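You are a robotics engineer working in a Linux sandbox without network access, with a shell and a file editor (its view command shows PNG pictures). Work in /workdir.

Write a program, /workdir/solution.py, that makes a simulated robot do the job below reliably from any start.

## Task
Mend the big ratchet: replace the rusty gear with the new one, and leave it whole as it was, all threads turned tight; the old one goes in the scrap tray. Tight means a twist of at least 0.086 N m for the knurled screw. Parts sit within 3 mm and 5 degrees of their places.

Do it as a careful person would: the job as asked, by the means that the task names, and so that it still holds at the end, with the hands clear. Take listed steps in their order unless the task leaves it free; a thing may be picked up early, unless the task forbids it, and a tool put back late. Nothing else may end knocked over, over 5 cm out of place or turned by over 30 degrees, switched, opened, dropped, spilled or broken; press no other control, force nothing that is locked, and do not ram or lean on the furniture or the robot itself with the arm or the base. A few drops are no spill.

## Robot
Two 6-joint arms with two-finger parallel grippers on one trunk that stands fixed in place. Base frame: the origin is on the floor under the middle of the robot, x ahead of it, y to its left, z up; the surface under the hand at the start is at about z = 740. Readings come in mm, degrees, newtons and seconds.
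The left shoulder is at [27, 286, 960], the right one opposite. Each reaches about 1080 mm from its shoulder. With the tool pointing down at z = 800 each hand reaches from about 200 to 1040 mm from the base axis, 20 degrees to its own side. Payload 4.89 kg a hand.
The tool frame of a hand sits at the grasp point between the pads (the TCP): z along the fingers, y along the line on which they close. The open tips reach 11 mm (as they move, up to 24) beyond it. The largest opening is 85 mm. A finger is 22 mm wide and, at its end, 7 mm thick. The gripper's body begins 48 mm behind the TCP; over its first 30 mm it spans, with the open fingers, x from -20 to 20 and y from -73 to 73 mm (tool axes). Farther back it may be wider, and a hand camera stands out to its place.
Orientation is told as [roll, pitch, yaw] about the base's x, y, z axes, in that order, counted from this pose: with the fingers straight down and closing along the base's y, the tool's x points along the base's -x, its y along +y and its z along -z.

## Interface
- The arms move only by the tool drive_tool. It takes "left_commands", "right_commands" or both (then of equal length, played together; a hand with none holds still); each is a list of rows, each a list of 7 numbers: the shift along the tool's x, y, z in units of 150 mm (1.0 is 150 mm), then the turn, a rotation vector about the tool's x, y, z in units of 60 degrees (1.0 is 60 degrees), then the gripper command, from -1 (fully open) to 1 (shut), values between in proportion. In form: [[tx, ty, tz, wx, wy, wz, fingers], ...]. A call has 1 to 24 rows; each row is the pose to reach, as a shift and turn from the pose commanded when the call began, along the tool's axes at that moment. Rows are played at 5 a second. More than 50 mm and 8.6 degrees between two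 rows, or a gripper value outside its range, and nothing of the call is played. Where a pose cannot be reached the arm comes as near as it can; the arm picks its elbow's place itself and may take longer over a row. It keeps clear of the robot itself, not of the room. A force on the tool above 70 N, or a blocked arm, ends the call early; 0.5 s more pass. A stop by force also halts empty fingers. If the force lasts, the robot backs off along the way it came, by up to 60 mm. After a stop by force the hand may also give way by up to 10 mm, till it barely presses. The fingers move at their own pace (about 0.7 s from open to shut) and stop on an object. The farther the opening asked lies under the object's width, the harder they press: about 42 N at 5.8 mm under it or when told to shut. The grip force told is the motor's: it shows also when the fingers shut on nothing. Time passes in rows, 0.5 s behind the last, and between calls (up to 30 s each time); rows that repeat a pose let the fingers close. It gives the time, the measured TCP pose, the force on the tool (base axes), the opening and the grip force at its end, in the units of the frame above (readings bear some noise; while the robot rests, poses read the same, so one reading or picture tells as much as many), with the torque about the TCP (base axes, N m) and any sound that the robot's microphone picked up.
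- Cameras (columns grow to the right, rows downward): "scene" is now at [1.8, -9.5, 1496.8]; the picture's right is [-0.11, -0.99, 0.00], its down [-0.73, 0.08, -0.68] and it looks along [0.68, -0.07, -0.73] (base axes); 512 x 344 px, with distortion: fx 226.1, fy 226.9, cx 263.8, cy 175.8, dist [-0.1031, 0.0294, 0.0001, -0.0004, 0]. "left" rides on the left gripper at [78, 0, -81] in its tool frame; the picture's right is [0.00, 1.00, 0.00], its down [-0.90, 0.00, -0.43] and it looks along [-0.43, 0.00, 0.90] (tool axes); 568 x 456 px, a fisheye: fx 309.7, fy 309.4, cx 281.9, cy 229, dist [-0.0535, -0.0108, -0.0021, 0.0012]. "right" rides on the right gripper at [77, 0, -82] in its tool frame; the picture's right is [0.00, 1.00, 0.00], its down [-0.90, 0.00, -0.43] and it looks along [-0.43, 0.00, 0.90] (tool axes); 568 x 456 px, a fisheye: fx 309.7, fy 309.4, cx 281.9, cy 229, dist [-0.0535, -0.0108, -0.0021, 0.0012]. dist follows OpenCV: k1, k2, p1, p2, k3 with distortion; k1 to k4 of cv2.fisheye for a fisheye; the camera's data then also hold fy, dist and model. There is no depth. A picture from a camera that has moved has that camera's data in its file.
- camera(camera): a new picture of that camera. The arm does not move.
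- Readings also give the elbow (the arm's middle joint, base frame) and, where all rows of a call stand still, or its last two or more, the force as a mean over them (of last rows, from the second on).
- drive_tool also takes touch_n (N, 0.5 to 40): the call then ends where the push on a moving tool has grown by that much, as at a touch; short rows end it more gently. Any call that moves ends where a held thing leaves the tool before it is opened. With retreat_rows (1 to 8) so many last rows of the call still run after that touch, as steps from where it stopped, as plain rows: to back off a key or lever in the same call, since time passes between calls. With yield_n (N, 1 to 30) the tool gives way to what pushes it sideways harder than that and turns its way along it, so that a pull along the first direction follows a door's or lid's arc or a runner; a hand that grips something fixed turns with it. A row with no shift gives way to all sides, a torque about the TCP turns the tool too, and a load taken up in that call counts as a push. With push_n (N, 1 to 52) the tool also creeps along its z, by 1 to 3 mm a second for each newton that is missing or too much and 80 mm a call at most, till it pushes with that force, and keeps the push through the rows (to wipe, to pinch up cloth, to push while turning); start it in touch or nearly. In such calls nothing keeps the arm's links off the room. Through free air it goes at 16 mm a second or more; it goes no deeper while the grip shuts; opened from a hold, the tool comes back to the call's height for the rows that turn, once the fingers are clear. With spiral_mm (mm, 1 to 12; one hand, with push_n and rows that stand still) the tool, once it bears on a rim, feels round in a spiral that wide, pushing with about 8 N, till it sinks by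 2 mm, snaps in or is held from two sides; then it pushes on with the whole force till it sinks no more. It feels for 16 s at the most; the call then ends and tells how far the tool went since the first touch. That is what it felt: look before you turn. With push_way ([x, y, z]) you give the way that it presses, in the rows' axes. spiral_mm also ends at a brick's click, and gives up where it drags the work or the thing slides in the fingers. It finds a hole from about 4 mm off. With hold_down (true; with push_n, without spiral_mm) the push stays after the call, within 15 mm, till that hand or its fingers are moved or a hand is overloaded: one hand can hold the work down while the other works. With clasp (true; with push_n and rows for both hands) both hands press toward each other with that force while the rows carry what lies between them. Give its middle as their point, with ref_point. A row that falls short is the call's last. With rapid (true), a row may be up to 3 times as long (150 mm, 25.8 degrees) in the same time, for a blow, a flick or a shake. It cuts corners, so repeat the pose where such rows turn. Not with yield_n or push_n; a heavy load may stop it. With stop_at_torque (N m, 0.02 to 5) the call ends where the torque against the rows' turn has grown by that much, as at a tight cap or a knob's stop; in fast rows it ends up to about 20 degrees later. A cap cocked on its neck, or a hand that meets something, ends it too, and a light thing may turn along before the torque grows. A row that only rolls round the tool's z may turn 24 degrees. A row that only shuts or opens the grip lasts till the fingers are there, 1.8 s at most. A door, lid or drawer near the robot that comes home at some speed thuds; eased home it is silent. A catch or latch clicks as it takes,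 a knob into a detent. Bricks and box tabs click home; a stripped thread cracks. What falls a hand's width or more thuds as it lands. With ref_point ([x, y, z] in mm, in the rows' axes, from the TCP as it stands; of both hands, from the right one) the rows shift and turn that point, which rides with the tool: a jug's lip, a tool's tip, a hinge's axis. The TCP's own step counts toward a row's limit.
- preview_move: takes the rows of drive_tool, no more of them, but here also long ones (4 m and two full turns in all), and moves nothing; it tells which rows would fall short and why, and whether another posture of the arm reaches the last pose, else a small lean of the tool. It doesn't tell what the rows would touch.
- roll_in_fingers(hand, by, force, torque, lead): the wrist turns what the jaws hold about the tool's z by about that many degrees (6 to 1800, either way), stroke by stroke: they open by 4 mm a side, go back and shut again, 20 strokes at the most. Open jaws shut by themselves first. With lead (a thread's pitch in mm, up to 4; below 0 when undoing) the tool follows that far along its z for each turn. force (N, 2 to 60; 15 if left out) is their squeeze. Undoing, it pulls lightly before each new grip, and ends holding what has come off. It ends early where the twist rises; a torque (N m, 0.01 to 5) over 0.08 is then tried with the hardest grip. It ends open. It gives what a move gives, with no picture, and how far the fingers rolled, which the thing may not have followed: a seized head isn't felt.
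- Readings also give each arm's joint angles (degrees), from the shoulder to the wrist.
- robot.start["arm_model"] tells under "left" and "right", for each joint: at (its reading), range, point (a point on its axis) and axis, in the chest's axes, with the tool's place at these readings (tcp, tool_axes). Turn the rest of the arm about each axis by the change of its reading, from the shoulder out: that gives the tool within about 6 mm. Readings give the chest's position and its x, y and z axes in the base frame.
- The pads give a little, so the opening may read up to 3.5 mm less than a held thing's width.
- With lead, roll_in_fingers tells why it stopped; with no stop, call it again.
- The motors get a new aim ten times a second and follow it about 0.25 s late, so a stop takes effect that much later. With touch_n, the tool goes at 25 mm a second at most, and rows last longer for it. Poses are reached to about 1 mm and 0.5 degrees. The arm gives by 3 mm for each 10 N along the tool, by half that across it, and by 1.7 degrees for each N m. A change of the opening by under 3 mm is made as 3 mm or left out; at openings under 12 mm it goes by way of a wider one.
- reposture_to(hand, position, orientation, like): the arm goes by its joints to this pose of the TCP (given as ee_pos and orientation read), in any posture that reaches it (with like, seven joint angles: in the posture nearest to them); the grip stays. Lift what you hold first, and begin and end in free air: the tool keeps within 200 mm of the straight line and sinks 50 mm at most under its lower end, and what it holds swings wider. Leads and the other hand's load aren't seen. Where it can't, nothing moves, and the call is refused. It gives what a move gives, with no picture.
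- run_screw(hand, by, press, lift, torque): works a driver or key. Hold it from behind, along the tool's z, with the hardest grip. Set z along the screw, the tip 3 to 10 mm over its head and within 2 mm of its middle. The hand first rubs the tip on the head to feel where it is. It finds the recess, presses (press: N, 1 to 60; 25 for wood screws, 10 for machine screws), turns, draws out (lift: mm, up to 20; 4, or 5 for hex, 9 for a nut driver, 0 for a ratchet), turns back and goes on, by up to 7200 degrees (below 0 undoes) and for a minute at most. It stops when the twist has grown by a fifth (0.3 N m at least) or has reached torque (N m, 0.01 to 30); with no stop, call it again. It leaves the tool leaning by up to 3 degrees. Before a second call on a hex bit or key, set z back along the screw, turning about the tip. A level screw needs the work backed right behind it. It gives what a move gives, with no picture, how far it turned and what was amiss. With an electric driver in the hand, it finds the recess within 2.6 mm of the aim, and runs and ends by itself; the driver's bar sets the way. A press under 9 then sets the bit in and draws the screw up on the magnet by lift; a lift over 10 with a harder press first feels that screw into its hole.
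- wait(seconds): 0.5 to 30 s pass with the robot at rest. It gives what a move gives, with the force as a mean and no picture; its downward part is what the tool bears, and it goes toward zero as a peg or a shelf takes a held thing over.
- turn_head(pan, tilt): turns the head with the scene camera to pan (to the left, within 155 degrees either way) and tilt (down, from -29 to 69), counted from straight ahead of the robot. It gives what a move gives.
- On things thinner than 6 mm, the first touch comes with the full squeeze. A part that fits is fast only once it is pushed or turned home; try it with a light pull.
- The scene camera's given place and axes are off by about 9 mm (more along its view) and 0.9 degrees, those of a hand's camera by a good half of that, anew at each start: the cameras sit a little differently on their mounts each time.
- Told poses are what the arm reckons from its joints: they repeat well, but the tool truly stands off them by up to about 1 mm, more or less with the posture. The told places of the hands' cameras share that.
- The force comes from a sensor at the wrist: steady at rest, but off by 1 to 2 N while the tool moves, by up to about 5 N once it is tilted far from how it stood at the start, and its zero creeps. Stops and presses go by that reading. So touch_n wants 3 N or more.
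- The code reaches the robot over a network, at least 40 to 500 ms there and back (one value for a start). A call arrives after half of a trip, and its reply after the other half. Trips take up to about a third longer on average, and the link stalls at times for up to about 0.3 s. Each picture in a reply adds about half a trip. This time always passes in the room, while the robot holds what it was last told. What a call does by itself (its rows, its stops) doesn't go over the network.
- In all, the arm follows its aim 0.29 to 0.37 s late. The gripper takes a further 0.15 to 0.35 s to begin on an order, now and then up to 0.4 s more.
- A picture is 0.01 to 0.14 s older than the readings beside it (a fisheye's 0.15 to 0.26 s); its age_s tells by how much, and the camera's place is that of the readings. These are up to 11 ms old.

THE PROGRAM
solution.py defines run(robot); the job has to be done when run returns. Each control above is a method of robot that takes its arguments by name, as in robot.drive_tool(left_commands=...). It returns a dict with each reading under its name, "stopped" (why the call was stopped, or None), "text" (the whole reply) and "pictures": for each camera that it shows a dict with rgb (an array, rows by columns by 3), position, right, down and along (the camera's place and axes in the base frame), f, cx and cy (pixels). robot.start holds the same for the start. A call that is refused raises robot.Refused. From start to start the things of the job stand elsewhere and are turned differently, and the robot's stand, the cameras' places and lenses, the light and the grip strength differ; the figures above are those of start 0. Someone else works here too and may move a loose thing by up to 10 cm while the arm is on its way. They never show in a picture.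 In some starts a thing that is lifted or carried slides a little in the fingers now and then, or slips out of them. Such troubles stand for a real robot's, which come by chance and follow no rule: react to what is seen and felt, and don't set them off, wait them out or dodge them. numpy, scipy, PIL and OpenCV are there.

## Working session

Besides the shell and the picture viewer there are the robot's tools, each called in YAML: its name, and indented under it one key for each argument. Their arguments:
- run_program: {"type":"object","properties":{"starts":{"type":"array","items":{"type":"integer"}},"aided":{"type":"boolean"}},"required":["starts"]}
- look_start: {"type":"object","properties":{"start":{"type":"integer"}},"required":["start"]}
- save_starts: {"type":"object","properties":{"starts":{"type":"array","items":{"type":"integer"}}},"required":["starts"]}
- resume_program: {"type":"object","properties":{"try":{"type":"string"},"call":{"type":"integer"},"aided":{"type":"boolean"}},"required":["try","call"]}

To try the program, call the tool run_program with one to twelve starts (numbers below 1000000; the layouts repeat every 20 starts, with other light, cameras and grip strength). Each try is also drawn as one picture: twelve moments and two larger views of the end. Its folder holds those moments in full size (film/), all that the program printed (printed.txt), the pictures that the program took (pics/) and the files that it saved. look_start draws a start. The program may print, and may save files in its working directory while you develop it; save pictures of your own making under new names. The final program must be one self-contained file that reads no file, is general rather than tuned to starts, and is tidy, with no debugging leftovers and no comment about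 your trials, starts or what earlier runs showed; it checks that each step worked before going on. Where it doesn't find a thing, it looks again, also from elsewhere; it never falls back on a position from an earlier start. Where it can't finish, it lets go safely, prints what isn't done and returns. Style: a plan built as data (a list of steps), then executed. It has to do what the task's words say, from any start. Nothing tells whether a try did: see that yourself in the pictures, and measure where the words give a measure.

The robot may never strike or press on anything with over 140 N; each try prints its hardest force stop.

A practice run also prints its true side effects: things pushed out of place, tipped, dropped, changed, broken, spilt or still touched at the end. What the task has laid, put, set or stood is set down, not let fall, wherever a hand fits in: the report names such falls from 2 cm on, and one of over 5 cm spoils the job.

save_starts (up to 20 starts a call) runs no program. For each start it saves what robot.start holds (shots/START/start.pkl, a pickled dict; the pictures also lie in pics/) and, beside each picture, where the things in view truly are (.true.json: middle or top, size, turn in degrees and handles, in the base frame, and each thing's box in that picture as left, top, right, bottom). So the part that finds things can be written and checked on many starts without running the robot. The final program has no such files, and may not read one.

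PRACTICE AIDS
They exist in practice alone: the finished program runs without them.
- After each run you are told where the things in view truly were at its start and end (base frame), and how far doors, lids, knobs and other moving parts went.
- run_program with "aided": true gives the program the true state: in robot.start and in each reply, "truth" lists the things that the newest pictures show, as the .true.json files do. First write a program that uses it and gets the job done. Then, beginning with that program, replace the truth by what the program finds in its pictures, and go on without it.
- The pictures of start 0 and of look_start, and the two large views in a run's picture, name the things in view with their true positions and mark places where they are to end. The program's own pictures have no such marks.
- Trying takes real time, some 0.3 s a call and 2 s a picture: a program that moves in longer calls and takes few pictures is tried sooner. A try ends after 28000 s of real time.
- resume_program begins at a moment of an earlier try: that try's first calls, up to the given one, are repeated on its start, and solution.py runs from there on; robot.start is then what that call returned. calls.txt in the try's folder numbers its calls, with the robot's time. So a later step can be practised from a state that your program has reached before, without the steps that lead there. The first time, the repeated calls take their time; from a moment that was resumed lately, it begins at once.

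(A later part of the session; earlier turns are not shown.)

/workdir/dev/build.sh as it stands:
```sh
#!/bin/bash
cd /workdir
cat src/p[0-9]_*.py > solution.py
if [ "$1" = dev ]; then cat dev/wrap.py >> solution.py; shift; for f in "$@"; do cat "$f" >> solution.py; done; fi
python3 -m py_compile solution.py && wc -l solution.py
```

```bash
cd /workdir; cat src/p3*.py src/p4*.py
```

```text
# ---------------------------------------------------------------------------- finding things

def rust(light, red, yellow):
    """Rust is redder than the tray, in the tray's deep shade too."""
    return ramp(red, 0.45, 0.75) * ramp(yellow - 1.4 * red, 0.1, -0.2) * ramp(red - yellow + 0.7 * light, -1.4, -1.2)


def brass(light, red, yellow):
    """Brass is yellower than the wood, and mostly darker."""
    signs = ramp(yellow - 1.25 * red, 0.0, 0.12) + ramp(yellow, 0.5, 0.6) + 2 * ramp(light, -0.6, -1.6)
    return ramp(signs, 0.0, 2.5) * ramp(yellow, 0.22, 0.42) * ramp(yellow, 1.3, 1.0) * ramp(red, 0.75, 0.6)


def steel(light, red, yellow):
    """Steel is grey; where it mirrors the blue table, its teeth show it."""
    shade = np.exp(light / 2)
    teeth = blur(cv2.medianBlur(np.abs(shade - blur(shade, 2.0)).astype(np.float32), 5), 1.5)
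    grey = ramp(red + yellow, 0.06, 0.2) * ramp(light, -2.0, -1.4)
    return np.maximum(grey, ramp(teeth, 0.012, 0.03)) * ramp(red + yellow, 0.75, 0.55)


GEAR_SHAPE = ((-20.0, -17.0, 12.0), (-17.0, 6.5, 20.3), (6.5, 22.0, 13.5), (22.0, 43.0, 11.0))
OLD_GEAR, NEW_GEAR = Part("the rusty gear", GEAR_SHAPE, rust, 125), Part("the new gear", GEAR_SHAPE, steel, 125)
SCREW = Part("a fallen screw", ((-20.0, -9.0, 2.5), (-9.0, -5.0, 5.0), (-5.0, 5.0, HEAD_WIDTH / 2)), brass, 180)

CHAMFER = 0.8
COVER_OUTLINE = teardrop(PLATE, 0.0)
BLOCK_OUTLINE = rectangle(84.0, 40.0, 0.0)
SQUARE_OUTLINE = rectangle(SQUARE, SQUARE, -CHAMFER, 1.0)
RATCHET_OUTLINE = ((-36, -20, 0, 104, 540), (0, 32, 42, 26, 20))     # half its width along its length, with a margin
HEAD_OUTLINE = circle(0.0, HEAD_WIDTH / 2, -CHAMFER)


def whole_map(view, z):
    return Map(view, view.on_level(view.centre, z), z, 1.2 * (view.place[2] - z), 2.0)


def extent(patch):
    """A patch's middle, the bearing of its long side, its length and its width."""
    middle, (length, width), yaw = cv2.minAreaRect(patch.astype(np.float32))
    return np.array(middle), yaw + 90 * (width > length), max(length, width), min(length, width)


def best_of(fits, least):
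    return max((fit for fit in fits if fit and fit.score >= least), key=lambda fit: fit.score, default=None)


def spots_of(part, view, ratchet=None, z=TABLE + 25):
    """Places where something of the part's size and material stands out, the likeliest first.

    Steel and brass are not looked for on the leaflet behind the ratchet, nor steel on the ratchet itself.
    """
    plan, radius = whole_map(view, z), 0.43 * girth(part)
    like = view.sample(plan.points, [view.likeness(part.material)])[0][..., 0] * plan.seen
    if part.material is not rust:
        above = view.place + (plan.points - view.place) * (view.place[2] - BODY_TOP + 12) / (view.place[2] - z)
        along, across = ((above[..., :2] - ratchet.xy) @ heading(ratchet.yaw + turn) for turn in (0, 90))
        own = np.abs(across) < np.interp(along, *RATCHET_OUTLINE, left=0, right=0)
        like[(own & (part.material is steel)) | (plan.xy[..., 0] > ratchet.xy[0] + 80)] = 0
    score = plan.share(like, 0, radius) - plan.share(like, 1.6 * radius, 2.3 * radius)
    peaks = (score == ndimage.maximum_filter(score, int(4 * radius / plan.step))) & (score > 0.4)
    return [Pose(xy, 0.0, z) for xy in plan.xy[peaks][np.argsort(-score[peaks])]]


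def find_ratchet(view):
    """The closed ratchet: the rusty square with the black cover round it."""
    fits = []
    for spot in spots_of(OLD_GEAR, view, z=BODY_TOP + 15)[:2]:
        tail = Map(view, spot.xy, BODY_TOP + PLATE, 90, 2.0)
        if tail.black.any():
            guess = Pose(spot.xy, bearing(tail.xy[tail.black].mean(0) - spot.xy), BODY_TOP)
            guess = fit_outline([view], COVER_OUTLINE, guess, 18, 22, dark=True)
            fits.append(fit_outline([view], COVER_OUTLINE, guess, 6, 6, 15, dark=True)._replace(z=BODY_TOP))
    return best_of(fits, 0.3)


def find_cover(view, ratchet):
    """The cover: on the table, or anywhere along the ratchet, flat or propped up by the gear."""
    plan, fits = whole_map(view, TABLE + PLATE), []
    for patch in plan.blobs(ndimage.binary_fill_holes(plan.black), 4000, 9500, clean=9):
        middle, yaw, _, _ = extent(patch)
        yaw += 180 * ((patch.mean(0) - middle) @ heading(yaw) > 0)
        guess = Pose(middle - 37 * heading(yaw), yaw, TABLE)
        fits.append(best_of([fit_outline([view], COVER_OUTLINE, guess, 12, 14, dark=True)], 0.42))
    for along, tilt in [(along, 0) for along in range(0, 121, 20)] + [(35, 8), (30, 16), (15, 16), (15, 22)]:
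        guess = Pose(ratchet.xy + along * heading(ratchet.yaw), ratchet.yaw, BODY_TOP + 0.08 * tilt ** 2, tilt=tilt)
        fits.append(fit_outline([view], COVER_OUTLINE, guess, 10, 20, dark=True))
    return best_of(fits, 0.26)


def find_block(view):
    """The wooden block that has two holes for the screws."""
    plan, fits = whole_map(view, BLOCK_TOP), []
    for patch in plan.blobs(ndimage.binary_fill_holes(plan.warm), 2300, 6500, clean=7):
        middle, yaw, length, width = extent(patch)
        if 68 < length < 120 and 30 < width < 0.7 * length:
            fits.append(fit_outline([view], BLOCK_OUTLINE, Pose(middle, wrap(yaw + 90, 180) - 90, BLOCK_TOP), 10, 8))
    return best_of(fits, 0.28)


def block_holes(x, y, yaw):
    return [point((x, y) + side * BLOCK_HOLE * heading(yaw), BLOCK_TOP) for side in (-1, 1)]


def find_tray(view):
    """The yellow tray, if all of it is in view."""
    plan = whole_map(view, TRAY_RIM)
    for patch in plan.blobs(ndimage.binary_fill_holes(ndimage.binary_closing(plan.tray, iterations=2)), 9000, 26000):
        middle, yaw, length, width = extent(patch)
        if 125 < length < 175 and 108 < width < 155:
            return Pose(middle, yaw, TRAY_FLOOR)
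    return None


def find_head(view, xy, z):
    """A screw's head near xy whose top is at about this height."""
    head = best_of([fit_outline([view], HEAD_OUTLINE, Pose(xy, 0.0, z), 3.0, 0.0)], 0.34)
    return head if head and Map(view, head.xy, z, 4, 1.0).warm.mean() > 0.6 else None


# ---------------------------------------------------------------------------- moving an arm

TRAVEL = TABLE + 135.0        # a TCP this high clears everything on the table
SURVEY = TABLE + 260.0
OPEN, SHUT = 85.0, 0.0
STROKE = (-120.0, 162.0)      # the yaws between which the wrist turns
TOUCH = 5.0


class Slipped(Trouble):
    """The thing in the fingers has left them."""


class OutOfReach(Trouble):
    """The arm does not get to where it was sent."""


def line(start, end, step):
    """The poses, one a row, that lead straight from start to end."""
    way = end - start
    length, tilt, turn = np.linalg.norm(way[:3]), np.linalg.norm(way[4:]), np.linalg.norm(way[3:])
    rows = min(turn / 8.0, max(turn / 23.7, length / 0.4, tilt / 0.2))     # a pure roll may go faster
    count = int(np.ceil(max(rows, length / step)))
    return [start + way * k / count for k in range(1, count + 1)]


class Arm:
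    """One arm. Each move is reckoned from the measured pose, so that errors never add up."""

    def __init__(self, robot, side):
        self.robot, self.side, self.sign = robot, side, 1 if side == "left" else -1
        self.shoulder, self.rest = (27.0, 286.0 * self.sign), point((520.0, 430.0 * self.sign), SURVEY)
        self.mount = np.zeros(6)
        self.grip, self.lean, self.load, self.taken_at = OPEN, 0.0, None, None
        self._note(robot.start)

    def _note(self, reply):
        read = lambda name: reply[f"{self.side}_{name}"]
        self.pos = np.array(read("ee_pos"), float)
        self.roll, self.pitch, self.yaw = read("orientation")
        self.axes = attitude(self.yaw, self.pitch, self.roll)
        self.twist, self.opening, self.stopped = read("ft_torque")[2], read("opening"), reply["stopped"]

    def _play(self, poses, **options):
        """Play poses (x, y, z, yaw, pitch, roll); tell whether a stop asked for in the options came."""
        rows, last = [], np.zeros(3)
        for pose in poses:
            turn = Rotation.from_matrix(self.axes.T @ attitude(*pose[3:])).as_rotvec(degrees=True)
            if np.linalg.norm(turn - last) > 180:
                turn *= 1 - 360 / np.linalg.norm(turn)
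            last = turn
            rows.append([*map(float, self.axes.T @ (pose[:3] - self.pos) / 150), *map(float, turn / 60),
                         1 - 2 * self.grip / OPEN])
        try:
            self._note(self.robot.drive_tool(**{f"{self.side}_commands": rows}, **options))
        except self.robot.Refused as refusal:
            raise Trouble(f"a move was refused: {refusal}") from refusal
        if self.load and self.opening < self.load - 6:
            self.load = None
            raise Slipped("it slipped out of the fingers")
        if self.stopped and not options:
            raise Trouble(self.stopped)
        return bool(self.stopped)

    @property
    def pose(self):
        return np.array([*self.pos, self.yaw, self.pitch, self.roll])

    def move(self, place=None, yaw=None, lean=None, step=40.0, via=(), **options):
        """Go straight, or through the points in `via`, by `step` a row; place, yaw and lean stay unless given."""
        self.lean = self.lean if lean is None else lean
        way = np.array([*(self.pos if place is None else place), self.yaw if yaw is None else yaw, self.lean, 0]) - self.pose
        # The arm takes whole millimetres along the tool's axes, and half degrees.
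        goal = self.pose + [*self.axes @ np.round(self.axes.T @ way[:3]), *np.round(way[3:] * 2) / 2]
        poses, start = [], self.pose
        for corner in via:
            end = np.append(corner, (goal if distance(corner, start) > 12 else start)[3:])
            poses, start = poses + line(start, end, step) + [end], end
        poses += line(start, goal, step)
        return any(self._play(poses[k:k + 24], **options) for k in range(0, len(poses), 24))

    def rise(self, z):
        if self.pos[2] < z - 3:
            self.move(point(self.pos, z), step=15 if self.load else 35)

    def travel(self, place, yaw=0.0, lean=0.0, over=TRAVEL, via=(), within=8.0):
        """Go up until everything is cleared, across, and down again."""
        corners = [point(xy, over) for xy in via]
        if distance(self.pos, place) > 12:
            corners = [point(self.pos, over)] * int(self.pos[2] < over - 3) + corners
            corners += [point(place, over)] * int(place[2] < over - 3)
        self.move(place, yaw, lean, 30 if self.load else 45, corners)
        if np.linalg.norm(self.pos - place) > within:
            raise OutOfReach(f"the {self.side} arm does not reach {np.round(place)}")

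        if opening != self.grip:
            self.grip, self.load = opening, None
            self._play([self.pose])

    def take(self, width, widest=None):
        """Shut the fingers, and make sure that something of this width is between them."""
        fits = lambda: width - 3.5 < self.opening < (widest or width) + 2.5
        self.set_grip(SHUT)
        if not fits():
            self._play([self.pose] * 3)
        if not fits():
            raise Trouble(f"the fingers closed to {self.opening} mm where {width} mm were due")
        self.load, self.taken_at = width, self.pose

    def lift(self):
        """Raise the load a little, unless something holds it down."""
        if self.move(self.pos + 10 * UP, step=3.4, touch_n=TOUCH + 7):
            raise Trouble("something holds it down")

    def reach_down(self, xy, z, yaw, early=3.0):
        """Bring the open fingers down round a thing; they may touch down only so much early."""
        self.move(point(xy, min(self.pos[2], z + 25)), yaw)
        if self.move(point(xy, z), yaw, step=5.0, touch_n=TOUCH + 3):
            if self.pos[2] > z + early:
                raise Trouble("the fingers met something on their way down")
            z = self.pos[2] + 1
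        self.move(point(xy, z), yaw)

    def set_in(self, xy, z, yaw, feel=0.0):
        """Lower the load by touch to its seat, due at z; if it meets the seat's rim, feel this far for the way in."""
        if not self.move(point(xy, z - 10), yaw, step=2.5, via=[point(xy, self.pos[2] - 1)], touch_n=TOUCH):
            raise Trouble("nothing was met where the seat should be")
        if feel and self.pos[2] > z + 2:
            self._play([self.pose] * 3, push_n=6.0, push_way=[*map(float, -self.axes[2])], spiral_mm=feel)
        if self.pos[2] > z + 9:
            raise Trouble("something is in the way of the seat")

    def let_go(self):
        """Put back whatever is still held, and lift the open hand clear."""
        if self.load and np.linalg.norm(self.pos - self.taken_at[:3]) > 8:
            x, y, z, yaw, lean, _ = self.taken_at
            with contextlib.suppress(Trouble):
                self.travel(point((x, y), z + 40), yaw, lean, over=TRAVEL + 20)
                self.set_in((x, y), z, yaw, feel=3.0)
        if self.grip == SHUT:
            self.set_grip(min(self.opening + 12, OPEN))
        self.rise(TRAVEL)

    def look(self):
        self._note(self.robot.wait(seconds=0.5))
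        picture = self.robot.camera(camera=self.side)["pictures"][self.side]
        return View(picture, self.mount, self.pos, self.axes, self.opening)

    def peer(self, xy, z=TRAVEL):
        """Take a picture from almost straight above xy, with the fingers out of the way."""
        pitch = np.clip((815 - distance(xy, self.shoulder) - 0.7 * (z - TRAVEL)) / 5, 0.0, 15.0)   # less at full stretch
        self.travel(point(xy + np.array([35.0, 0.0]), z), lean=pitch, within=40.0)
        return self.look()
```

```bash
cd /workdir; cat src/p5*.py src/p6*.py
```

```text
# ---------------------------------------------------------------------------- looking for things

LOOKOUTS = [(590, 60), (690, 10), (690, 240), (500, 250), (500, -130), (690, -170)]   # y toward the arm's own side
SEATED_GEAR_TOP = GEAR_SEAT + GEAR_HEIGHT
GEAR_TOPS = (TABLE + GEAR_HEIGHT, TABLE + GEAR_BLOCK_LIFT + GEAR_HEIGHT)
HEAD_TOP = BODY_TOP + PLATE + HEAD


class Job:
    """The two arms, and where things were last seen."""

    def __init__(self, robot):
        self.left, self.right = Arm(robot, "left"), Arm(robot, "right")
        self.ratchet = self.cover = self.tray = self.block = None
        self.old_gear, self.new_gear = [], []

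    def thread(self, name):
        return self.ratchet.xy + THREADS[name] * heading(self.ratchet.yaw)

    @property
    def yaw(self):
        """The hand's yaw at which the fingers close along the ratchet."""
        return wrap(self.ratchet.yaw + 90, 180)


def survey(arm, xy):
    arm.travel(point(xy, SURVEY), lean=8.0, within=80.0)
    return arm.look()


def search(arm, name, spots, inspect, hints=()):
    """Find a thing: first at the hinted places, then at those spotted from one lookout after another."""
    def places():
        yield from hints
        for x, y in LOOKOUTS:
            yield from spots(survey(arm, (x, y * arm.sign)))

    done = []
    for place in filter(None, places()):
        if all(distance(place.xy, xy) > 10 for xy in done):
            with contextlib.suppress(OutOfReach):
                found = inspect(place)
                if found:
                    return found
            done.append(place.xy)
    raise Trouble(f"{name} is nowhere to be seen")


def look_at(arm, name, find, height, hint):
    """Find a thing and look at it from straight above; give its pose and the picture that shows it."""
    def inspect(spot):
        view = arm.peer(spot.xy, height)
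        thing = find(view)
        if thing and distance(thing.xy, spot.xy) > 25:
            view = arm.peer(thing.xy, height)
            thing = find(view)
        return thing and (thing, view)

    return search(arm, name, lambda view: [find(view)], inspect, [hint])


def look_at_block(job):
    job.block, view = look_at(job.right, "the screw block", find_block, TRAVEL, job.block)
    return view


def look_at_tray(job):
    job.tray, view = look_at(job.left, "the scrap tray", find_tray, TRAVEL + 65, job.tray)
    return view


def inspect_part(job, arm, part, spot):
    """Measure a part near this spot from three sides: the Pose of a gear that stands well, else its Lie."""
    arm.rise(TRAVEL)
    arm.set_grip(OPEN)
    views = [arm.peer(spot.xy, TRAVEL + 10)]
    nearby = [near.xy for near in spots_of(part, views[0], job.ratchet) if distance(near.xy, spot.xy) < 30]
    if part is SCREW and not nearby:
        return None
    xy = min(nearby, key=lambda near: distance(near, spot.xy), default=spot.xy)
    for yaw in (-50.0, 50.0):
        arm.travel(point(xy, TRAVEL - 15), yaw, over=TRAVEL - 15)
        views.append(arm.look())
    if part is SCREW:
        return best_of([fit_part(views, part, xy)], 1.23)
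    levels, plain = ([SEATED_GEAR_TOP], 0.4) if distance(xy, job.ratchet.xy) < 20 else (GEAR_TOPS, 0.5)
    square = fit_in_space(views[1:], SQUARE_OUTLINE, Pose(xy, 0.0, SEATED_GEAR_TOP - 12), 10, 45, 18, levels)
    rusty = views[0].sample(point(square.xy, square.z)[None], [views[0].likeness(rust)])[0].item() > 0.4
    stands = square.z in levels and rusty == (part is OLD_GEAR)
    if stands and square.score > plain:
        return square
    lie = best_of([fit_part(views, part, xy)], 1.0)
    return square if stands and lie and lie.tilt < 15 and distance(lie.xy, square.xy) < 8 else lie


def look_for(job, arm, part, hints=(), others=()):
    """Find and measure a part that is none of the others."""
    def inspect(spot):
        found = inspect_part(job, arm, part, spot)
        return found if found and all(distance(found.xy, other.xy) > 10 for other in others) else None

    return search(arm, part.name, lambda view: spots_of(part, view, job.ratchet), inspect, hints)


def inspect_cover(job, spot):
    """Measure, from two heights, the cover that lies at or near this spot."""
    arm = job.right
    arm.rise(TRAVEL)
    arm.set_grip(OPEN)
    views = [arm.peer(spot.xy + THREADS["inner"] * heading(spot.yaw))]
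    cover = best_of([fit_outline(views, COVER_OUTLINE, spot, 10, 20, dark=True)], 0.45) or find_cover(views[0], job.ratchet)
    if not cover:
        return None
    middle = cover.xy + THREADS["inner"] * heading(cover.yaw)
    arm.travel(point(middle, cover.z + 70), wrap(cover.yaw + 90, 180), over=TRAVEL - 15)
    views.append(arm.look())
    return best_of([fit_in_space(views, COVER_OUTLINE, cover, 5, 2, 15, (spot.z, TABLE, BODY_TOP), dark=True)], 0.26)


def look_at_cover(job):
    job.cover = search(job.right, "the cover", lambda view: [find_cover(view, job.ratchet)],
                       lambda spot: inspect_cover(job, spot), [job.cover])
    return job.cover


# ---------------------------------------------------------------------------- parts that have fallen

LAID = -90.0        # the bearing of a lying part's top end at which the leaning hand gets at it
BITE = 6.0          # how far past a part's axis the finger tips go
ROUNDS = 8


def axis_of(lie):
    return point(np.sin(np.radians(lie.tilt)) * heading(lie.yaw), np.cos(np.radians(lie.tilt)))


def surface_of(part, lie):
    return rims(part.shape, np.array([[*lie.xy, lie.z, *axis_of(lie)]])).reshape(-1, 3)


def clearing(job, lie):
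    """The nearest place to a fallen part that is bare enough for the hand to lean both ways."""
    plan = whole_map(survey(job.right, (480.0, job.ratchet.xy[1] - 60)), TABLE)
    bare = ndimage.binary_closing(plan.table, iterations=2) | (np.linalg.norm(plan.xy - lie.xy, axis=-1) < 60)
    free = ndimage.minimum_filter(bare, (int(110 / plan.step), int(300 / plan.step)), mode="constant")
    places = plan.xy[free & (plan.xy[..., 0] > 380) & (plan.xy[..., 0] < job.ratchet.xy[0] - 120)]
    if not len(places):
        raise Trouble("there is no bare place on the table")
    return places[np.linalg.norm(places - lie.xy, axis=1).argmin()]


def pick_up(arm, part, lie, pitch=0.0):
    """Take a fallen part across its axis or, where the fingers find no room, another way round.

    Give the part's thickest place in the tool's frame.
    """
    origin, surface = point(lie.xy, lie.z), surface_of(part, lie)
    hold = origin + (20.0 if part is not SCREW and lie.tilt < 60 else 0.0) * axis_of(lie)     # a steep gear by its hub
    for yaw in [lie.yaw] if pitch else wrap(lie.yaw + np.array([0, 90, 40, -40]), 180):
        axes = attitude(yaw, pitch)
        across = (surface[(surface - hold) @ axes[:, 2] < BITE] - hold) @ axes[:, 1]
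        tips = hold + BITE * axes[:, 2] + (across.min() + across.max()) / 2 * axes[:, 1]
        tips[2] = max(tips[2], TABLE + 1.5 + 11 * np.sin(np.radians(pitch)))
        tcp = tips - tip_reach(np.ptp(across)) * axes[:, 2]
        try:
            arm.set_grip(min(np.ptp(across) + 13, OPEN))
            arm.travel(point(tcp, max(tcp[2] + 30, TABLE + 80)), yaw, pitch)
            growth = (tip_reach(np.ptp(across)) - tip_reach(arm.grip)) * -axes[2, 2]     # the tips sink as they close
            arm.reach_down(tcp[:2], tcp[2] - growth, yaw)
            arm.move(arm.pos + growth * UP)
            arm.take(min(girth(part), SQUARE), np.ptp(across) + 2)
            held = (origin - arm.pos) @ arm.axes
            arm.lift()
            return held
        except Trouble:
            arm.let_go()
    raise Trouble(f"{part.name} cannot be taken where it lies")


def put_down(arm, part, held, place, tilt, yaw, pitch=0.0, feel=0.0):
    """Set the held part down with its lowest point at this place; it then leans by `tilt`."""
    height = -surface_of(part, Lie((0, 0), 0.0, 0.0, 1.0, tilt))[:, 2].min()
    tcp = place + height * UP - attitude(yaw, pitch) @ held
    arm.travel(tcp + 30 * UP, yaw, pitch, over=TRAVEL + 20)
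    arm.set_in(tcp[:2], tcp[2], yaw, feel)
    arm.set_grip(min(arm.opening + 12, OPEN))
    arm.rise(TRAVEL)


def right_part(job, part, lie):
    """Bring a fallen part a step nearer to standing; give the spot where it then is.

    A lying part is first laid out on a bare place. From there the hand takes it leaning one way
    and stands it up leaning the other way: a gear on that place, a screw in the screw block.
    """
    arm, lie = job.right, lie._replace(yaw=LAID) if lie.tilt > 150 else lie
    place, steep = point(clearing(job, lie), TABLE), lie.tilt < 35
    if not steep and (distance(place, lie.xy) > 25 or abs(wrap(lie.yaw - LAID)) > 25):
        held = pick_up(arm, part, lie)
        put_down(arm, part, held, place, lie.tilt, np.clip(wrap(LAID + arm.yaw - lie.yaw), *STROKE))
        return Pose(place[:2], 0.0)
    into_block = part is SCREW and lie.tilt < 125
    if into_block:
        place = next(hole for hole, head in block_contents(job) if not head) - 8 * UP
    held = pick_up(arm, part, lie, 0.0 if steep else min(0.6 * lie.tilt, 62.0))
    upright = arm.lean - lie.tilt * np.cos(np.radians(arm.yaw - lie.yaw))
    pitch = max(upright, -42.0)
    put_down(arm, part, held, place, pitch - upright, 0.0 if into_block else LAID, pitch, 5.0 * into_block)
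    return Pose(place[:2], 0.0)


def block_contents(job):
    """For each hole of the screw block: its place, and the head of the screw that stands in it, if any."""
    view = look_at_block(job)
    return [(hole, find_head(view, hole[:2], BLOCK_TOP + HEAD)) for hole in block_holes(*job.block.xy, job.block.yaw)]


def holes_of(cover):
    """The places of the two screws' heads, if they stand in this cover."""
    return {name: Pose(cover.xy + along * heading(cover.yaw), 0.0, cover.z + PLATE + HEAD + 2) for name, along in THREADS.items()}


def heads_in_cover(job):
    """For each hole of the cover, the head of the screw that stands in it, if any."""
    holes = holes_of(job.cover)
    job.right.rise(TRAVEL)
    job.right.set_grip(OPEN)
    view = job.right.peer(np.mean([hole.xy for hole in holes.values()], axis=0))
    return {name: find_head(view, hole.xy, hole.z) for name, hole in holes.items()}


def gather_screws(job):
    """Stand every screw that has left its hole in the screw block."""
    heads = heads_in_cover(job)
    standing = [head for head in heads.values() if head]
    hints = [hole for name, hole in holes_of(job.cover).items() if not heads[name]]
    for _ in range(ROUNDS):
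        parked = [head for _, head in block_contents(job) if head] if len(standing) < len(THREADS) else []
        if len(standing + parked) >= len(THREADS):
            return
        hints.insert(0, right_part(job, SCREW, look_for(job, job.right, SCREW, hints, standing + parked)))
    raise Trouble("a fallen screw does not come to stand")


def standing_new_gear(job):
    """Find the new gear, and stand it up if it has fallen over."""
    for _ in range(ROUNDS):
        gear = look_for(job, job.right, NEW_GEAR, job.new_gear)
        if isinstance(gear, Pose):
            return gear
        job.new_gear = [right_part(job, NEW_GEAR, gear)]
    raise Trouble("the new gear does not come to stand")
```

```bash
cd /workdir; cat src/p7*.py; cat dev/wrap.py dev/drop.py dev/x3.py
```

```text
# ---------------------------------------------------------------------------- the steps

STROKE_LEAD = PITCH * (STROKE[1] - STROKE[0]) / 360
SCREW_GRIP, GEAR_GRIP, COVER_GRIP = 12.3, 5.0, 27.8   # the TCP above a head, a square, the cover's underside
SCREW_GAP, GEAR_GAP, COVER_GAP = 28.0, 40.0, 52.0     # openings to take them and to let them go
COVER_CARRY = SEATED_GEAR_TOP + COVER_GRIP + 6
COVER_ASIDE = POST - np.mean(list(THREADS.values()))  # so far along, the screws hang on either side of the post
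COVER_CLEAR = 62.0
GEAR_CARRY = BODY_TOP + GEAR_HEIGHT + GEAR_GRIP + 10
TIGHT = 0.086


def make_room(job):
    job.left.travel(job.left.rest)


def find_the_ratchet(job):
    job.ratchet = search(job.right, "the ratchet", lambda view: spots_of(OLD_GEAR, view),
                         lambda spot: find_ratchet(job.right.peer(spot.xy, TRAVEL + 35)))


def calibrate_right_camera(job):
    """Work out how the camera sits on its hand, from five sights of the screw block's holes."""
    look_at_block(job)
    arm, block, sights = job.right, job.block, []
    for ahead, height, yaw, pitch in ((50, 85, 0, 25), (0, 140, 0, 0), (0, 90, -90, 0), (0, 90, 90, 0), (0, 60, 0, 0)):
        arm.travel(point(block.xy + (ahead, 0), BLOCK_TOP + height), yaw, pitch, over=BLOCK_TOP + 85)
        view = arm.look()
        seen = find_block(view)
        holes = [hole_centre(view, hole[:2], BLOCK_TOP, 3.8) for hole in block_holes(*seen.xy, seen.yaw)] if seen else [None]
        if any(hole is None for hole in holes) or distance(seen.xy, block.xy) > 25:
            raise Trouble("the screw block's holes are not to be seen")
        holes.sort(key=lambda xy: xy @ heading(block.yaw))
        sights.append((view, view.project([point(xy, BLOCK_TOP) for xy in holes])))
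    arm.mount = fit_mount(sights, block_holes, (*block.xy, block.yaw))


def measure_ratchet(job):
    """Take the ratchet's place from its cover and its two screws together."""
    arm = job.right
    cover = inspect_cover(job, job.ratchet)
    if not cover or cover.z != BODY_TOP:
        raise Trouble("the cover's outline is unclear")
    view, axes = arm.look(), [cover.xy]
    for along in THREADS.values():
        head = find_head(view, cover.xy + along * heading(cover.yaw), HEAD_TOP)
        axes += [head.xy - along * heading(cover.yaw)] if head else []
    job.ratchet = cover._replace(xy=np.mean(axes, axis=0))
    job.cover, job.old_gear = job.ratchet, [job.ratchet]


def reach_for_screw(arm, xy, z, yaw):
    arm.set_grip(SCREW_GAP)
    arm.travel(point(xy, z + 30), np.clip(yaw, -20, 20))
    arm.move(point(xy, z + 30), yaw)
    arm.reach_down(xy, z, yaw)


def regrip_screw(arm, xy, z, yaw):
    """Let go of the head, bring the wrist round to this yaw and take the head again."""
    arm.set_grip(SCREW_GAP)
    arm.move(point(xy, z), yaw)
    arm.move(point(xy, z), yaw)
    arm.take(HEAD_WIDTH)


def holds_fast(arm):
    """Pull lightly at the held screw: does its thread hold it?"""
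    start = arm.pos
    held = arm.move(start + 4 * UP, step=1.0, touch_n=TOUCH) or arm.pos[2] < start[2] + 1.5
    arm.move(start, step=2.0)
    return held


def undo_screw(job, name):
    """Turn a screw out of its thread, and leave it standing in the cover."""
    arm, xy, z = job.right, job.thread(name), HEAD_TOP + SCREW_GRIP
    reach_for_screw(arm, xy, z, STROKE[0])
    for stroke in range(1, 16):
        regrip_screw(arm, xy, z, STROKE[0])
        arm.move(arm.pos + STROKE_LEAD * UP, STROKE[1])
        if stroke * STROKE_LEAD > THREAD_DEPTH + 0.5 and not holds_fast(arm):
            arm.set_grip(SCREW_GAP)
            return
    raise Trouble("the screw does not come out")


def fetch_screw(job, xy, z):
    """Bring a screw that has left the cover back to its hole at xy, and keep hold of it."""
    arm = job.right
    gather_screws(job)
    head = best_of([head for _, head in block_contents(job)], 0.0)
    if not head:
        raise Trouble("there is no screw in the block")
    reach_for_screw(arm, head.xy, head.z + SCREW_GRIP, job.yaw)
    arm.take(HEAD_WIDTH)
    arm.lift()
    arm.travel(point(xy, z + 30), job.yaw)
    arm.move(point(xy, z + 30), STROKE[1])
    arm.set_in(xy, z + 0.5, STROKE[1], feel=3.0)


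def start_screw(job, name):
    """Turn the screw that stands in the cover until its thread holds it."""
    arm, xy, z = job.right, job.thread(name), HEAD_TOP + THREAD_DEPTH + SCREW_GRIP
    if heads_in_cover(job)[name]:
        reach_for_screw(arm, xy, z - 2, STROKE[1])
        arm.take(HEAD_WIDTH)
    else:
        fetch_screw(job, xy, z)
    for _ in range(5):
        arm.move(None, STROKE[0], push_n=4.0)
        regrip_screw(arm, xy, z - 2, STROKE[1])
        if holds_fast(arm):
            arm.set_grip(SCREW_GAP)
            return
    raise Trouble("the thread does not take the screw")


def tighten_screw(job, name):
    """Run a started screw down to its seat, then turn on until the pads slip, and read the twist."""
    arm, xy, z = job.right, job.thread(name), HEAD_TOP + SCREW_GRIP
    if distance(arm.pos, xy) > 5 or arm.pos[2] > z + 10:
        reach_for_screw(arm, xy, z + 1, STROKE[1])
    for _ in range(12):
        regrip_screw(arm, xy, z + 1, STROKE[1])
        if not arm.move(arm.pos - STROKE_LEAD * UP, STROKE[0], stop_at_torque=0.08):
            continue
        regrip_screw(arm, xy, z, max(arm.yaw, 0.0))
        idle, twists = arm.twist, []
        for turn in (16, 8, 8, 8, 8, 8, 8):
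            arm.move(None, arm.yaw - turn)
            twists.append(arm.twist - idle)
        if max(twists) >= TIGHT:
            arm.set_grip(SCREW_GAP)
            return
    raise Trouble("the screw does not come tight")


def ready_cover(job):
    """Measure the cover, after gathering any screw that has left it; one that is out of reach now is fetched later."""
    look_at_cover(job)
    if not all(heads_in_cover(job).values()):
        attempt(job, "gather the screws", gather_screws, tries=3)
        look_at_cover(job)


def carry_cover(job, place, feel=0.0):
    """Take the cover by its collar, lay it down at this place and measure how it then lies."""
    arm, cover, z = job.right, job.cover, place.z + COVER_GRIP
    crosswise = 12 < distance(cover.xy, job.ratchet.xy) < COVER_CLEAR     # the gear's square is in a finger's way
    end_yaw, lean = (job.ratchet.yaw, cover.tilt) if crosswise else (job.yaw, 0.0)
    yaw = end_yaw + wrap(cover.yaw - job.ratchet.yaw)
    tcp = point(cover.xy, cover.z) - COVER_GRIP * attitude(yaw, lean)[:, 2]
    arm.set_grip(COVER_GAP)
    arm.travel(point(tcp, tcp[2] + 42), yaw, lean, over=TRAVEL - 15)
    arm.reach_down(tcp[:2], tcp[2], yaw, early=10.0)
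    arm.take(BOSS_WIDTH)
    arm.lift()
    arm.travel(point(place.xy, COVER_CARRY if feel else z + 14), end_yaw, over=COVER_CARRY)
    arm.set_in(place.xy, z, end_yaw, feel)
    arm.set_grip(COVER_GAP)
    job.cover = place
    look_at_cover(job)


def lay_cover_aside(job):
    """Lay the cover, with the screws standing in it, across the body's end and the handle's post."""
    carry_cover(job, Pose(job.ratchet.xy + COVER_ASIDE * heading(job.ratchet.yaw), job.ratchet.yaw, (BODY_TOP + POST_TOP) / 2))
    if distance(job.cover.xy, job.ratchet.xy) < COVER_CLEAR:
        raise Trouble("the cover is not clear of the gear")


def take_off_cover(job):
    ready_cover(job)
    lay_cover_aside(job)


def put_on_cover(job):
    ready_cover(job)
    if 12 < distance(job.cover.xy, job.ratchet.xy) < COVER_CLEAR:
        lay_cover_aside(job)
    carry_cover(job, job.ratchet, feel=3.0)
    off = max(distance(job.cover.xy, job.ratchet.xy), distance(holes_of(job.cover)["outer"].xy, job.thread("outer")))
    if job.cover.z != BODY_TOP or off > 2.0:
        raise Trouble("the cover does not sit right")


def grip_square(arm, gear):
    """Take a standing gear by its square, after a last look that it is still there."""
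    yaw = wrap(gear.yaw, 90)
    arm.set_grip(GEAR_GAP)
    arm.travel(point(gear.xy, gear.z + GEAR_GRIP + 30), yaw)
    if fit_outline([arm.look()], SQUARE_OUTLINE, gear, 2.4, 3.0).score < 0.25:
        raise Trouble("the gear is no longer where it was seen")
    arm.reach_down(gear.xy, gear.z + GEAR_GRIP, yaw)
    arm.take(SQUARE)


def take_gear(arm, gear):
    grip_square(arm, gear)
    arm.move(arm.pos + 10 * UP, step=5.0)


def calibrate_left_camera(job):
    """Work out how the camera sits on its hand, from sights of the rusty gear's square, whose place is known."""
    job.right.travel(job.right.rest)
    arm, top, sights = job.left, point(job.ratchet.xy, SEATED_GEAR_TOP), []
    for shift in ((45, 0, 90), (0, 0, 130), (0, 50, 50), (0, -40, 50), (0, 0, 35)):
        arm.travel(top + shift, over=TRAVEL - 15, within=40.0)
        view = arm.look()
        square = fit_outline([view], SQUARE_OUTLINE, job.ratchet._replace(z=SEATED_GEAR_TOP), 6 if sights else 13, 8)
        if square.score < 0.25:
            raise Trouble("the rusty gear's square is unclear")
        sights.append((view, view.project(point(square.xy, square.z))))
        arm.mount = fit_mount(sights, lambda: top)


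def lies_in_tray(job):
    offsets = [spot.xy - job.tray.xy for spot in spots_of(OLD_GEAR, look_at_tray(job))]
    return any(abs(way @ heading(job.tray.yaw)) < 62 and abs(way @ heading(job.tray.yaw + 90)) < 52 for way in offsets)


def scrap_old_gear(job):
    arm, z = job.left, TRAY_FLOOR + GEAR_HEIGHT + GEAR_GRIP
    if not lies_in_tray(job):
        gear = look_for(job, arm, OLD_GEAR, job.old_gear)
        job.old_gear = [gear]
        if isinstance(gear, Pose):
            take_gear(arm, gear)
            arm.travel(point(job.tray.xy, z + 34), over=GEAR_CARRY)
            arm.set_in(job.tray.xy, z, 0.0)
            arm.set_grip(GEAR_GAP)
        else:
            held = pick_up(arm, OLD_GEAR, gear)
            put_down(arm, OLD_GEAR, held, point(job.tray.xy, TRAY_FLOOR), gear.tilt, arm.yaw)
        if not lies_in_tray(job):
            raise Trouble("the rusty gear is not in the tray")
    arm.travel(arm.rest)


def seated_gear(job):
    gear = inspect_part(job, job.right, NEW_GEAR, job.ratchet)
    if not isinstance(gear, Pose) or distance(gear.xy, job.ratchet.xy) > 2.5:
        raise Trouble("the new gear does not sit right")
    return gear._replace(xy=job.ratchet.xy)


def fit_new_gear(job):
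    arm, gear = job.right, standing_new_gear(job)
    job.new_gear = [gear, job.ratchet]
    take_gear(arm, gear)
    across = heading(job.ratchet.yaw + 90)
    beside = job.ratchet.xy + 70 * across * np.sign((gear.xy - job.ratchet.xy) @ across)
    arm.travel(point(job.ratchet.xy, GEAR_CARRY), job.yaw, over=GEAR_CARRY,
               via=[beside] * (distance(gear.xy, job.ratchet.xy) > 60))
    arm.set_in(job.ratchet.xy, SEATED_GEAR_TOP + GEAR_GRIP, job.yaw, feel=3.0)
    arm.set_grip(GEAR_GAP)
    job.new_gear = [job.ratchet]
    seated_gear(job)


def square_up_gear(job):
    """Turn the new gear, if need be, until its square stands as the old one's did."""
    arm = job.right
    for _ in range(3):
        gear = seated_gear(job)
        if abs(wrap(gear.yaw - job.ratchet.yaw, 90)) < 2.0:
            return
        grip_square(arm, gear)
        arm.move(None, job.yaw)
        arm.set_grip(GEAR_GAP)
    raise Trouble("the new gear's square is not true to the ratchet")


def check_ratchet(job):
    if not all(heads_in_cover(job).values()):
        raise Trouble("a screw is missing")
    job.right.travel(job.right.rest)


PLAN = [
    ("make room for the right arm", make_room),
    ("find the ratchet", find_the_ratchet),
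    ("calibrate the right camera", calibrate_right_camera),
    ("measure the ratchet", measure_ratchet),
    ("undo the outer screw", undo_screw, "outer"),
    ("undo the inner screw", undo_screw, "inner"),
    ("take off the cover", take_off_cover),
    ("calibrate the left camera", calibrate_left_camera),
    ("put the rusty gear in the scrap tray", scrap_old_gear),
    ("fit the new gear", fit_new_gear),
    ("put on the cover", put_on_cover),
    ("start the inner screw", start_screw, "inner"),
    ("start the outer screw", start_screw, "outer"),
    ("tighten the outer screw", tighten_screw, "outer"),
    ("tighten the inner screw", tighten_screw, "inner"),
    ("square up the new gear", square_up_gear),
    ("look the ratchet over", check_ratchet),
]


def attempt(job, title, action, *details, tries=6):
    """Try a step until it works; between tries, nothing stays in the hands."""
    for _ in range(tries):
        try:
            action(job, *details)
            return True
        except Trouble as trouble:
            print(f"Trying to {title}: {trouble}")
            for arm in (job.left, job.right):
                with contextlib.suppress(Trouble):
                    arm.let_go()
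    return False


def run(robot):
    job = Job(robot)
    for done, step in enumerate(PLAN):
        if not attempt(job, *step):
            print("Not done: " + "; ".join(title for title, *_ in PLAN[done:]))
            return
    print("The ratchet is mended, and the rusty gear is in the scrap tray.")


# ---- development wrapper
import pickle as _pk, sys as _sys, traceback as _tb
np.set_printoptions(precision=1, suppress=True, linewidth=220)
_real_run = run
def _where():
    f, names = _sys._getframe(2), []
    while f:
        n = f.f_code.co_name
        if n in ("run", "_real_run"): break
        if n not in ("_play", "move", "travel", "search", "look", "attempt", "places", "inspect", "<lambda>", "call", "candidates", "_where", "<genexpr>"): names.append(n)
        f = f.f_back
    return ">".join(names[::-1])
class _Spy:
    def __init__(s, robot):
        s.robot, s.start, s.Refused, s.n, s.known = robot, robot.start, robot.Refused, 0, {}
        s.last = robot.start; s.log = open("log.txt", "w"); s.truth(robot.start)
    def truth(s, r):
        t = r.get("truth")
        if not t: return ""
        t = t["things"] if isinstance(t, dict) else t
        s.things = t; out = ""; k = 0
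        for x in t:
            if "centre" not in x or x["name"] in ("scrap", "leaflet"): continue
            n = x["name"]
            if n == "knurled screw": k += 1; n = "screw%d" % k
            v = (*x["centre"], x["yaw"], x["tilt"])
            if s.known.get(n) != v: out += " [%s %g %g %g y%g t%g]" % (n.replace("ratchet ", ""), *v)
            s.known[n] = v
        return out
    def __getattr__(s, name):
        def call(**kw):
            s.n += 1
            r = getattr(s.robot, name)(**kw)
            side = kw.get("camera") or kw.get("hand") or ("left" if "left_commands" in kw else "right")
            if side == "scene": side = "right"
            o = {k: v for k, v in kw.items() if "commands" not in k and k != "camera"}
            rows = kw.get(side + "_commands")
            if "time" in r: s.last = r
            g = lambda k: s.last.get(side + "_" + k)
            snd = [l for l in r["text"].split("\n") if "sound" in l or "short" in l]
            if name != "wait": s.log.write("%d %.1f %s %s %s%s p%s o%s F%s T%s op%s/%s %s%s%s\n" % (s.n, s.last["time"], _where(), side[0], len(rows) if rows else name, o or "", g("ee_pos"), g("orientation"), g("contact_force"), g("ft_torque") and g("ft_torque")[2], g("opening"), g("finger_force"), (r.get("stopped") or "")[16:90], snd or "", s.truth(r)))
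            s.log.flush()
            if name == "camera":
                _pk.dump(dict(pic=r["pictures"][kw["camera"]], pos=g("ee_pos"), ori=g("orientation"), opening=g("opening"), known=dict(s.known), truth=r.get("truth"), mount=_JOB[0].right.mount if side == "right" else _JOB[0].left.mount, where=_where()), open("v%03d.pkl" % s.n, "wb"))
            return r
        return call
_JOB = []
_job_init = Job.__init__
def _init(s, robot): _job_init(s, robot); _JOB[:] = [s]
Job.__init__ = _init
_fit = fit_outline
def fit_outline(view, outline, *a, **k):
    p = _fit(view, outline, *a, **k)
    _SPY[0].log.write("      fit %s n%d: %.2f %.2f yaw %.2f z %.1f score %.2f\n" % (_sys._getframe(1).f_code.co_name, len(outline), *p.xy, p.yaw, p.z, p.score))
    return p
_SPY = []
_print = print
def print(*a, **k):
    _print(*a, **k)
    if _SPY and not k: _SPY[0].log.write("!!! " + " ".join(map(str, a)) + "\n")
def run(robot):
    spy = _Spy(robot); _SPY[:] = [spy]
    try: _real_run(spy)
    except Exception: _tb.print_exc(file=_sys.stdout)
    print("calls", spy.n)
_fm = fit_mount
def fit_mount(sights, marks, unknowns=()):
    m = _fm(sights, marks, unknowns)
    r = "" if len(unknowns) else np.array([v.set_mount(m).project(marks()) - p for v, p in sights]).ravel()
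    _SPY[0].log.write("      mount %s res %s\n" % (m, r))
    return m

# ---- development: deliberate drops
import os as _os
_RNG = np.random.default_rng(int.from_bytes(_os.urandom(4), "little"))
_ARM = {"left": None}      # distance still to be carried before the drop
_play0 = Arm._play
def _play(self, poses, **options):
    todo = _ARM.get("todo")
    if todo is None or not self.load or (_ARM.get("width") and _ARM["width"] != self.load):
        return _play0(self, poses, **options)
    last = self.pos
    for k, pose in enumerate(poses):
        todo -= np.linalg.norm(pose[:3] - last); last = pose[:3]
        if todo <= 0:
            rows = []
            for j, pose in enumerate(poses[:k + 2]):
                turn = Rotation.from_matrix(self.axes.T @ attitude(*pose[3:])).as_rotvec(degrees=True)
                rows.append([*map(float, self.axes.T @ (pose[:3] - self.pos) / 150), *map(float, turn / 60), 1.0 if j < k else 1 - 2 * (self.load + 6) / OPEN])
            rows += [rows[-1]] * 2
            self._note(self.robot.drive_tool(**{f"{self.side}_commands": rows[:24]}))
            print("DROP of width", self.load, "at", self.pos)
            _ARM["todo"] = None; self.load = None
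            self._note(self.robot.wait(seconds=2.0))
            raise Slipped("it slipped out of the fingers")
    _ARM["todo"] = todo
    return _play0(self, poses, **options)
Arm._play = _play
def _known(): return _SPY[0].known
def _state():
    return " ".join("[%s %g %g %g y%g t%g]" % (n, *v) for n, v in _known().items() if "block" not in n and "tray" not in n)

# deliberate drop in one chosen carry, then the whole job goes on
_PLAN0 = list(PLAN)
def _arm(kind):
    lo, hi, w = dict(off=(15, 125, BOSS_WIDTH), on=(15, 125, BOSS_WIDTH), old=(25, 200, SQUARE), new=(20, 200, SQUARE))[kind]
    def go(job):
        _ARM["todo"], _ARM["width"] = _RNG.uniform(lo, hi), w
        print("arming", kind, round(_ARM["todo"]))
    return ("arm", go)
_KINDS = globals().get("_KINDS") or ["off", "old", "new"]
PLAN[:] = []
for _s in _PLAN0:
    for _k, _t in (("off", "take off"), ("old", "put the rusty"), ("new", "fit the new"), ("on", "put on")):
        if _s[0].startswith(_t) and _k in _KINDS: PLAN.append(_arm(_k))
    PLAN.append(_s)
_fp = fit_part
def fit_part(views, part, xy):
    p = _fp(views, part, xy)
    _SPY[0].log.write("      fit_part %s: %.1f %.1f %.1f yaw %.0f tilt %.0f score %.2f | %s\n" % (part.name, *p.xy, p.z, p.yaw, p.tilt, p.score, _state()))
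    return p
```

```bash
cd /workdir; cp -r src src_C; dev/build.sh; grep -n "drop\|_Spy" solution.py | head
```

```text
1202 solution.py
208:def teardrop(z, foot):
299:    """How the part lies near xy: many guesses are bettered by random steps, and the worse ones dropped."""
376:COVER_OUTLINE = teardrop(PLATE, 0.0)
```

run_program:
  starts: [100,101,102,103]

```text
start 100: the program ran to its end; ended at 764 s after 425 calls; force stops 0; side effects: none; picture: runs/028_start100/film.png
truly, at the start (base frame, mm): new gear middle [573.0, -103.0, 771.0], turned -9.0 degrees; ratchet cover middle [730.0, -127.0, 797.0], turned -90.0 degrees; knurled screw middle [730.0, -143.0, 796.0], turned -90.0 degrees; knurled screw middle [730.0, -180.0, 796.0], turned -90.0 degrees; rusty gear middle [730.0, -90.0, 794.0], turned -90.0 degrees; scrap top [678.0, 71.0, 744.0], turned -66.0 degrees; screw block middle [615.0, -340.0, 750.0], turned -90.0 degrees; scrap tray middle [678.0, 71.0, 756.0], turned -66.0 degrees; gear block middle [605.0, -220.0, 746.0], turned -90.0 degrees; leaflet middle [951.0, -106.0, 873.0], turned -102.0 degrees
truly, at the end (base frame, mm): new gear middle [730.0, -90.0, 795.0], turned 1.0 degrees; ratchet cover middle [731.0, -127.0, 797.0], turned -90.0 degrees; knurled screw middle [730.0, -143.0, 796.0], turned -170.0 degrees; knurled screw middle [730.0, -180.0, 796.0], turned -174.0 degrees; rusty gear middle [677.0, 71.0, 775.0], turned -90.0 degrees; scrap top [678.0, 71.0, 744.0], turned -66.0 degrees; screw block middle [615.0, -340.0, 750.0], turned -90.0 degrees; gear block middle [605.0, -220.0, 746.0], turned -90.0 degrees
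The ratchet is mended, and the rusty gear is in the scrap tray.

start 101: the program ran to its end; ended at 715 s after 408 calls; force stops 0; side effects: none; picture: runs/028_start101/film.png
truly, at the start (base frame, mm): new gear middle [755.0, -177.0, 771.0], turned 87.0 degrees; ratchet cover middle [680.0, -77.0, 797.0], turned -90.0 degrees; knurled screw middle [680.0, -93.0, 796.0], turned -90.0 degrees; knurled screw middle [680.0, -130.0, 796.0], turned -90.0 degrees; rusty gear middle [680.0, -40.0, 794.0], turned -90.0 degrees; scrap top [654.0, 181.0, 744.0], turned -104.0 degrees; screw block middle [565.0, -290.0, 750.0], turned -90.0 degrees; gear block middle [555.0, -170.0, 746.0], turned -90.0 degrees; scrap tray middle [654.0, 181.0, 756.0], turned -104.0 degrees; leaflet middle [920.0, -123.0, 873.0], turned -96.0 degrees
truly, at the end (base frame, mm): new gear middle [680.0, -40.0, 795.0], turned 89.0 degrees; ratchet cover middle [680.0, -77.0, 797.0], turned -90.0 degrees; knurled screw middle [680.0, -93.0, 796.0], turned -162.0 degrees; knurled screw middle [680.0, -130.0, 796.0], turned -166.0 degrees; rusty gear middle [656.0, 181.0, 775.0], turned -90.0 degrees; scrap top [654.0, 181.0, 744.0], turned -104.0 degrees; screw block middle [565.0, -290.0, 750.0], turned -90.0 degrees; gear block middle [555.0, -170.0, 746.0], turned -90.0 degrees; scrap tray middle [654.0, 181.0, 756.0], turned -104.0 degrees
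The ratchet is mended, and the rusty gear is in the scrap tray.

start 102: the program ran to its end; ended at 767 s after 424 calls; force stops 0; side effects: none; picture: runs/028_start102/film.png
truly, at the start (base frame, mm): new gear middle [518.0, -76.0, 771.0], turned -72.0 degrees; ratchet cover middle [730.0, -27.0, 797.0], turned -90.0 degrees; knurled screw middle [730.0, -43.0, 796.0], turned -90.0 degrees; knurled screw middle [730.0, -80.0, 796.0], turned -90.0 degrees; rusty gear middle [730.0, 10.0, 794.0], turned -90.0 degrees; scrap top [823.0, 172.0, 744.0], turned -110.0 degrees; screw block middle [615.0, -240.0, 750.0], turned -90.0 degrees; gear block middle [605.0, -120.0, 746.0], turned -90.0 degrees; scrap tray middle [823.0, 172.0, 756.0], turned -110.0 degrees; leaflet middle [947.0, -164.0, 873.0], turned -78.0 degrees
truly, at the end (base frame, mm): new gear middle [730.0, 10.0, 795.0], turned -90.0 degrees; ratchet cover middle [730.0, -27.0, 797.0], turned -91.0 degrees; knurled screw middle [730.0, -43.0, 796.0], turned -165.0 degrees; knurled screw middle [730.0, -80.0, 796.0], turned 68.0 degrees; rusty gear middle [825.0, 173.0, 775.0], turned -90.0 degrees; scrap top [823.0, 172.0, 744.0], turned -110.0 degrees; screw block middle [615.0, -240.0, 750.0], turned -90.0 degrees; gear block middle [605.0, -120.0, 746.0], turned -90.0 degrees
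The ratchet is mended, and the rusty gear is in the scrap tray.

start 103: the program ran to its end; ended at 744 s after 422 calls; force stops 0; side effects: none; picture: runs/028_start103/film.png
truly, at the start (base frame, mm): new gear middle [614.0, -13.0, 771.0], turned 1.0 degrees; ratchet cover middle [730.0, -27.0, 797.0], turned -90.0 degrees; knurled screw middle [730.0, -43.0, 796.0], turned -90.0 degrees; knurled screw middle [730.0, -80.0, 796.0], turned -90.0 degrees; rusty gear middle [730.0, 10.0, 794.0], turned -90.0 degrees; scrap top [703.0, 225.0, 744.0], turned -98.0 degrees; screw block middle [615.0, -240.0, 750.0], turned -90.0 degrees; gear block middle [605.0, -120.0, 746.0], turned -90.0 degrees; scrap tray middle [703.0, 225.0, 756.0], turned -98.0 degrees; leaflet middle [948.0, -44.0, 873.0], turned -96.0 degrees
truly, at the end (base frame, mm): new gear middle [730.0, 10.0, 795.0], turned 0.0 degrees; ratchet cover middle [730.0, -28.0, 797.0], turned -89.0 degrees; knurled screw middle [730.0, -43.0, 796.0], turned -163.0 degrees; knurled screw middle [730.0, -80.0, 796.0], turned 12.0 degrees; rusty gear middle [704.0, 226.0, 775.0], turned -90.0 degrees; scrap top [703.0, 225.0, 744.0], turned -98.0 degrees; screw block middle [615.0, -240.0, 750.0], turned -90.0 degrees; scrap tray middle [703.0, 225.0, 756.0], turned -98.0 degrees; gear block middle [605.0, -120.0, 746.0], turned -90.0 degrees
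The ratchet is mended, and the rusty gear is in the scrap tray.
```

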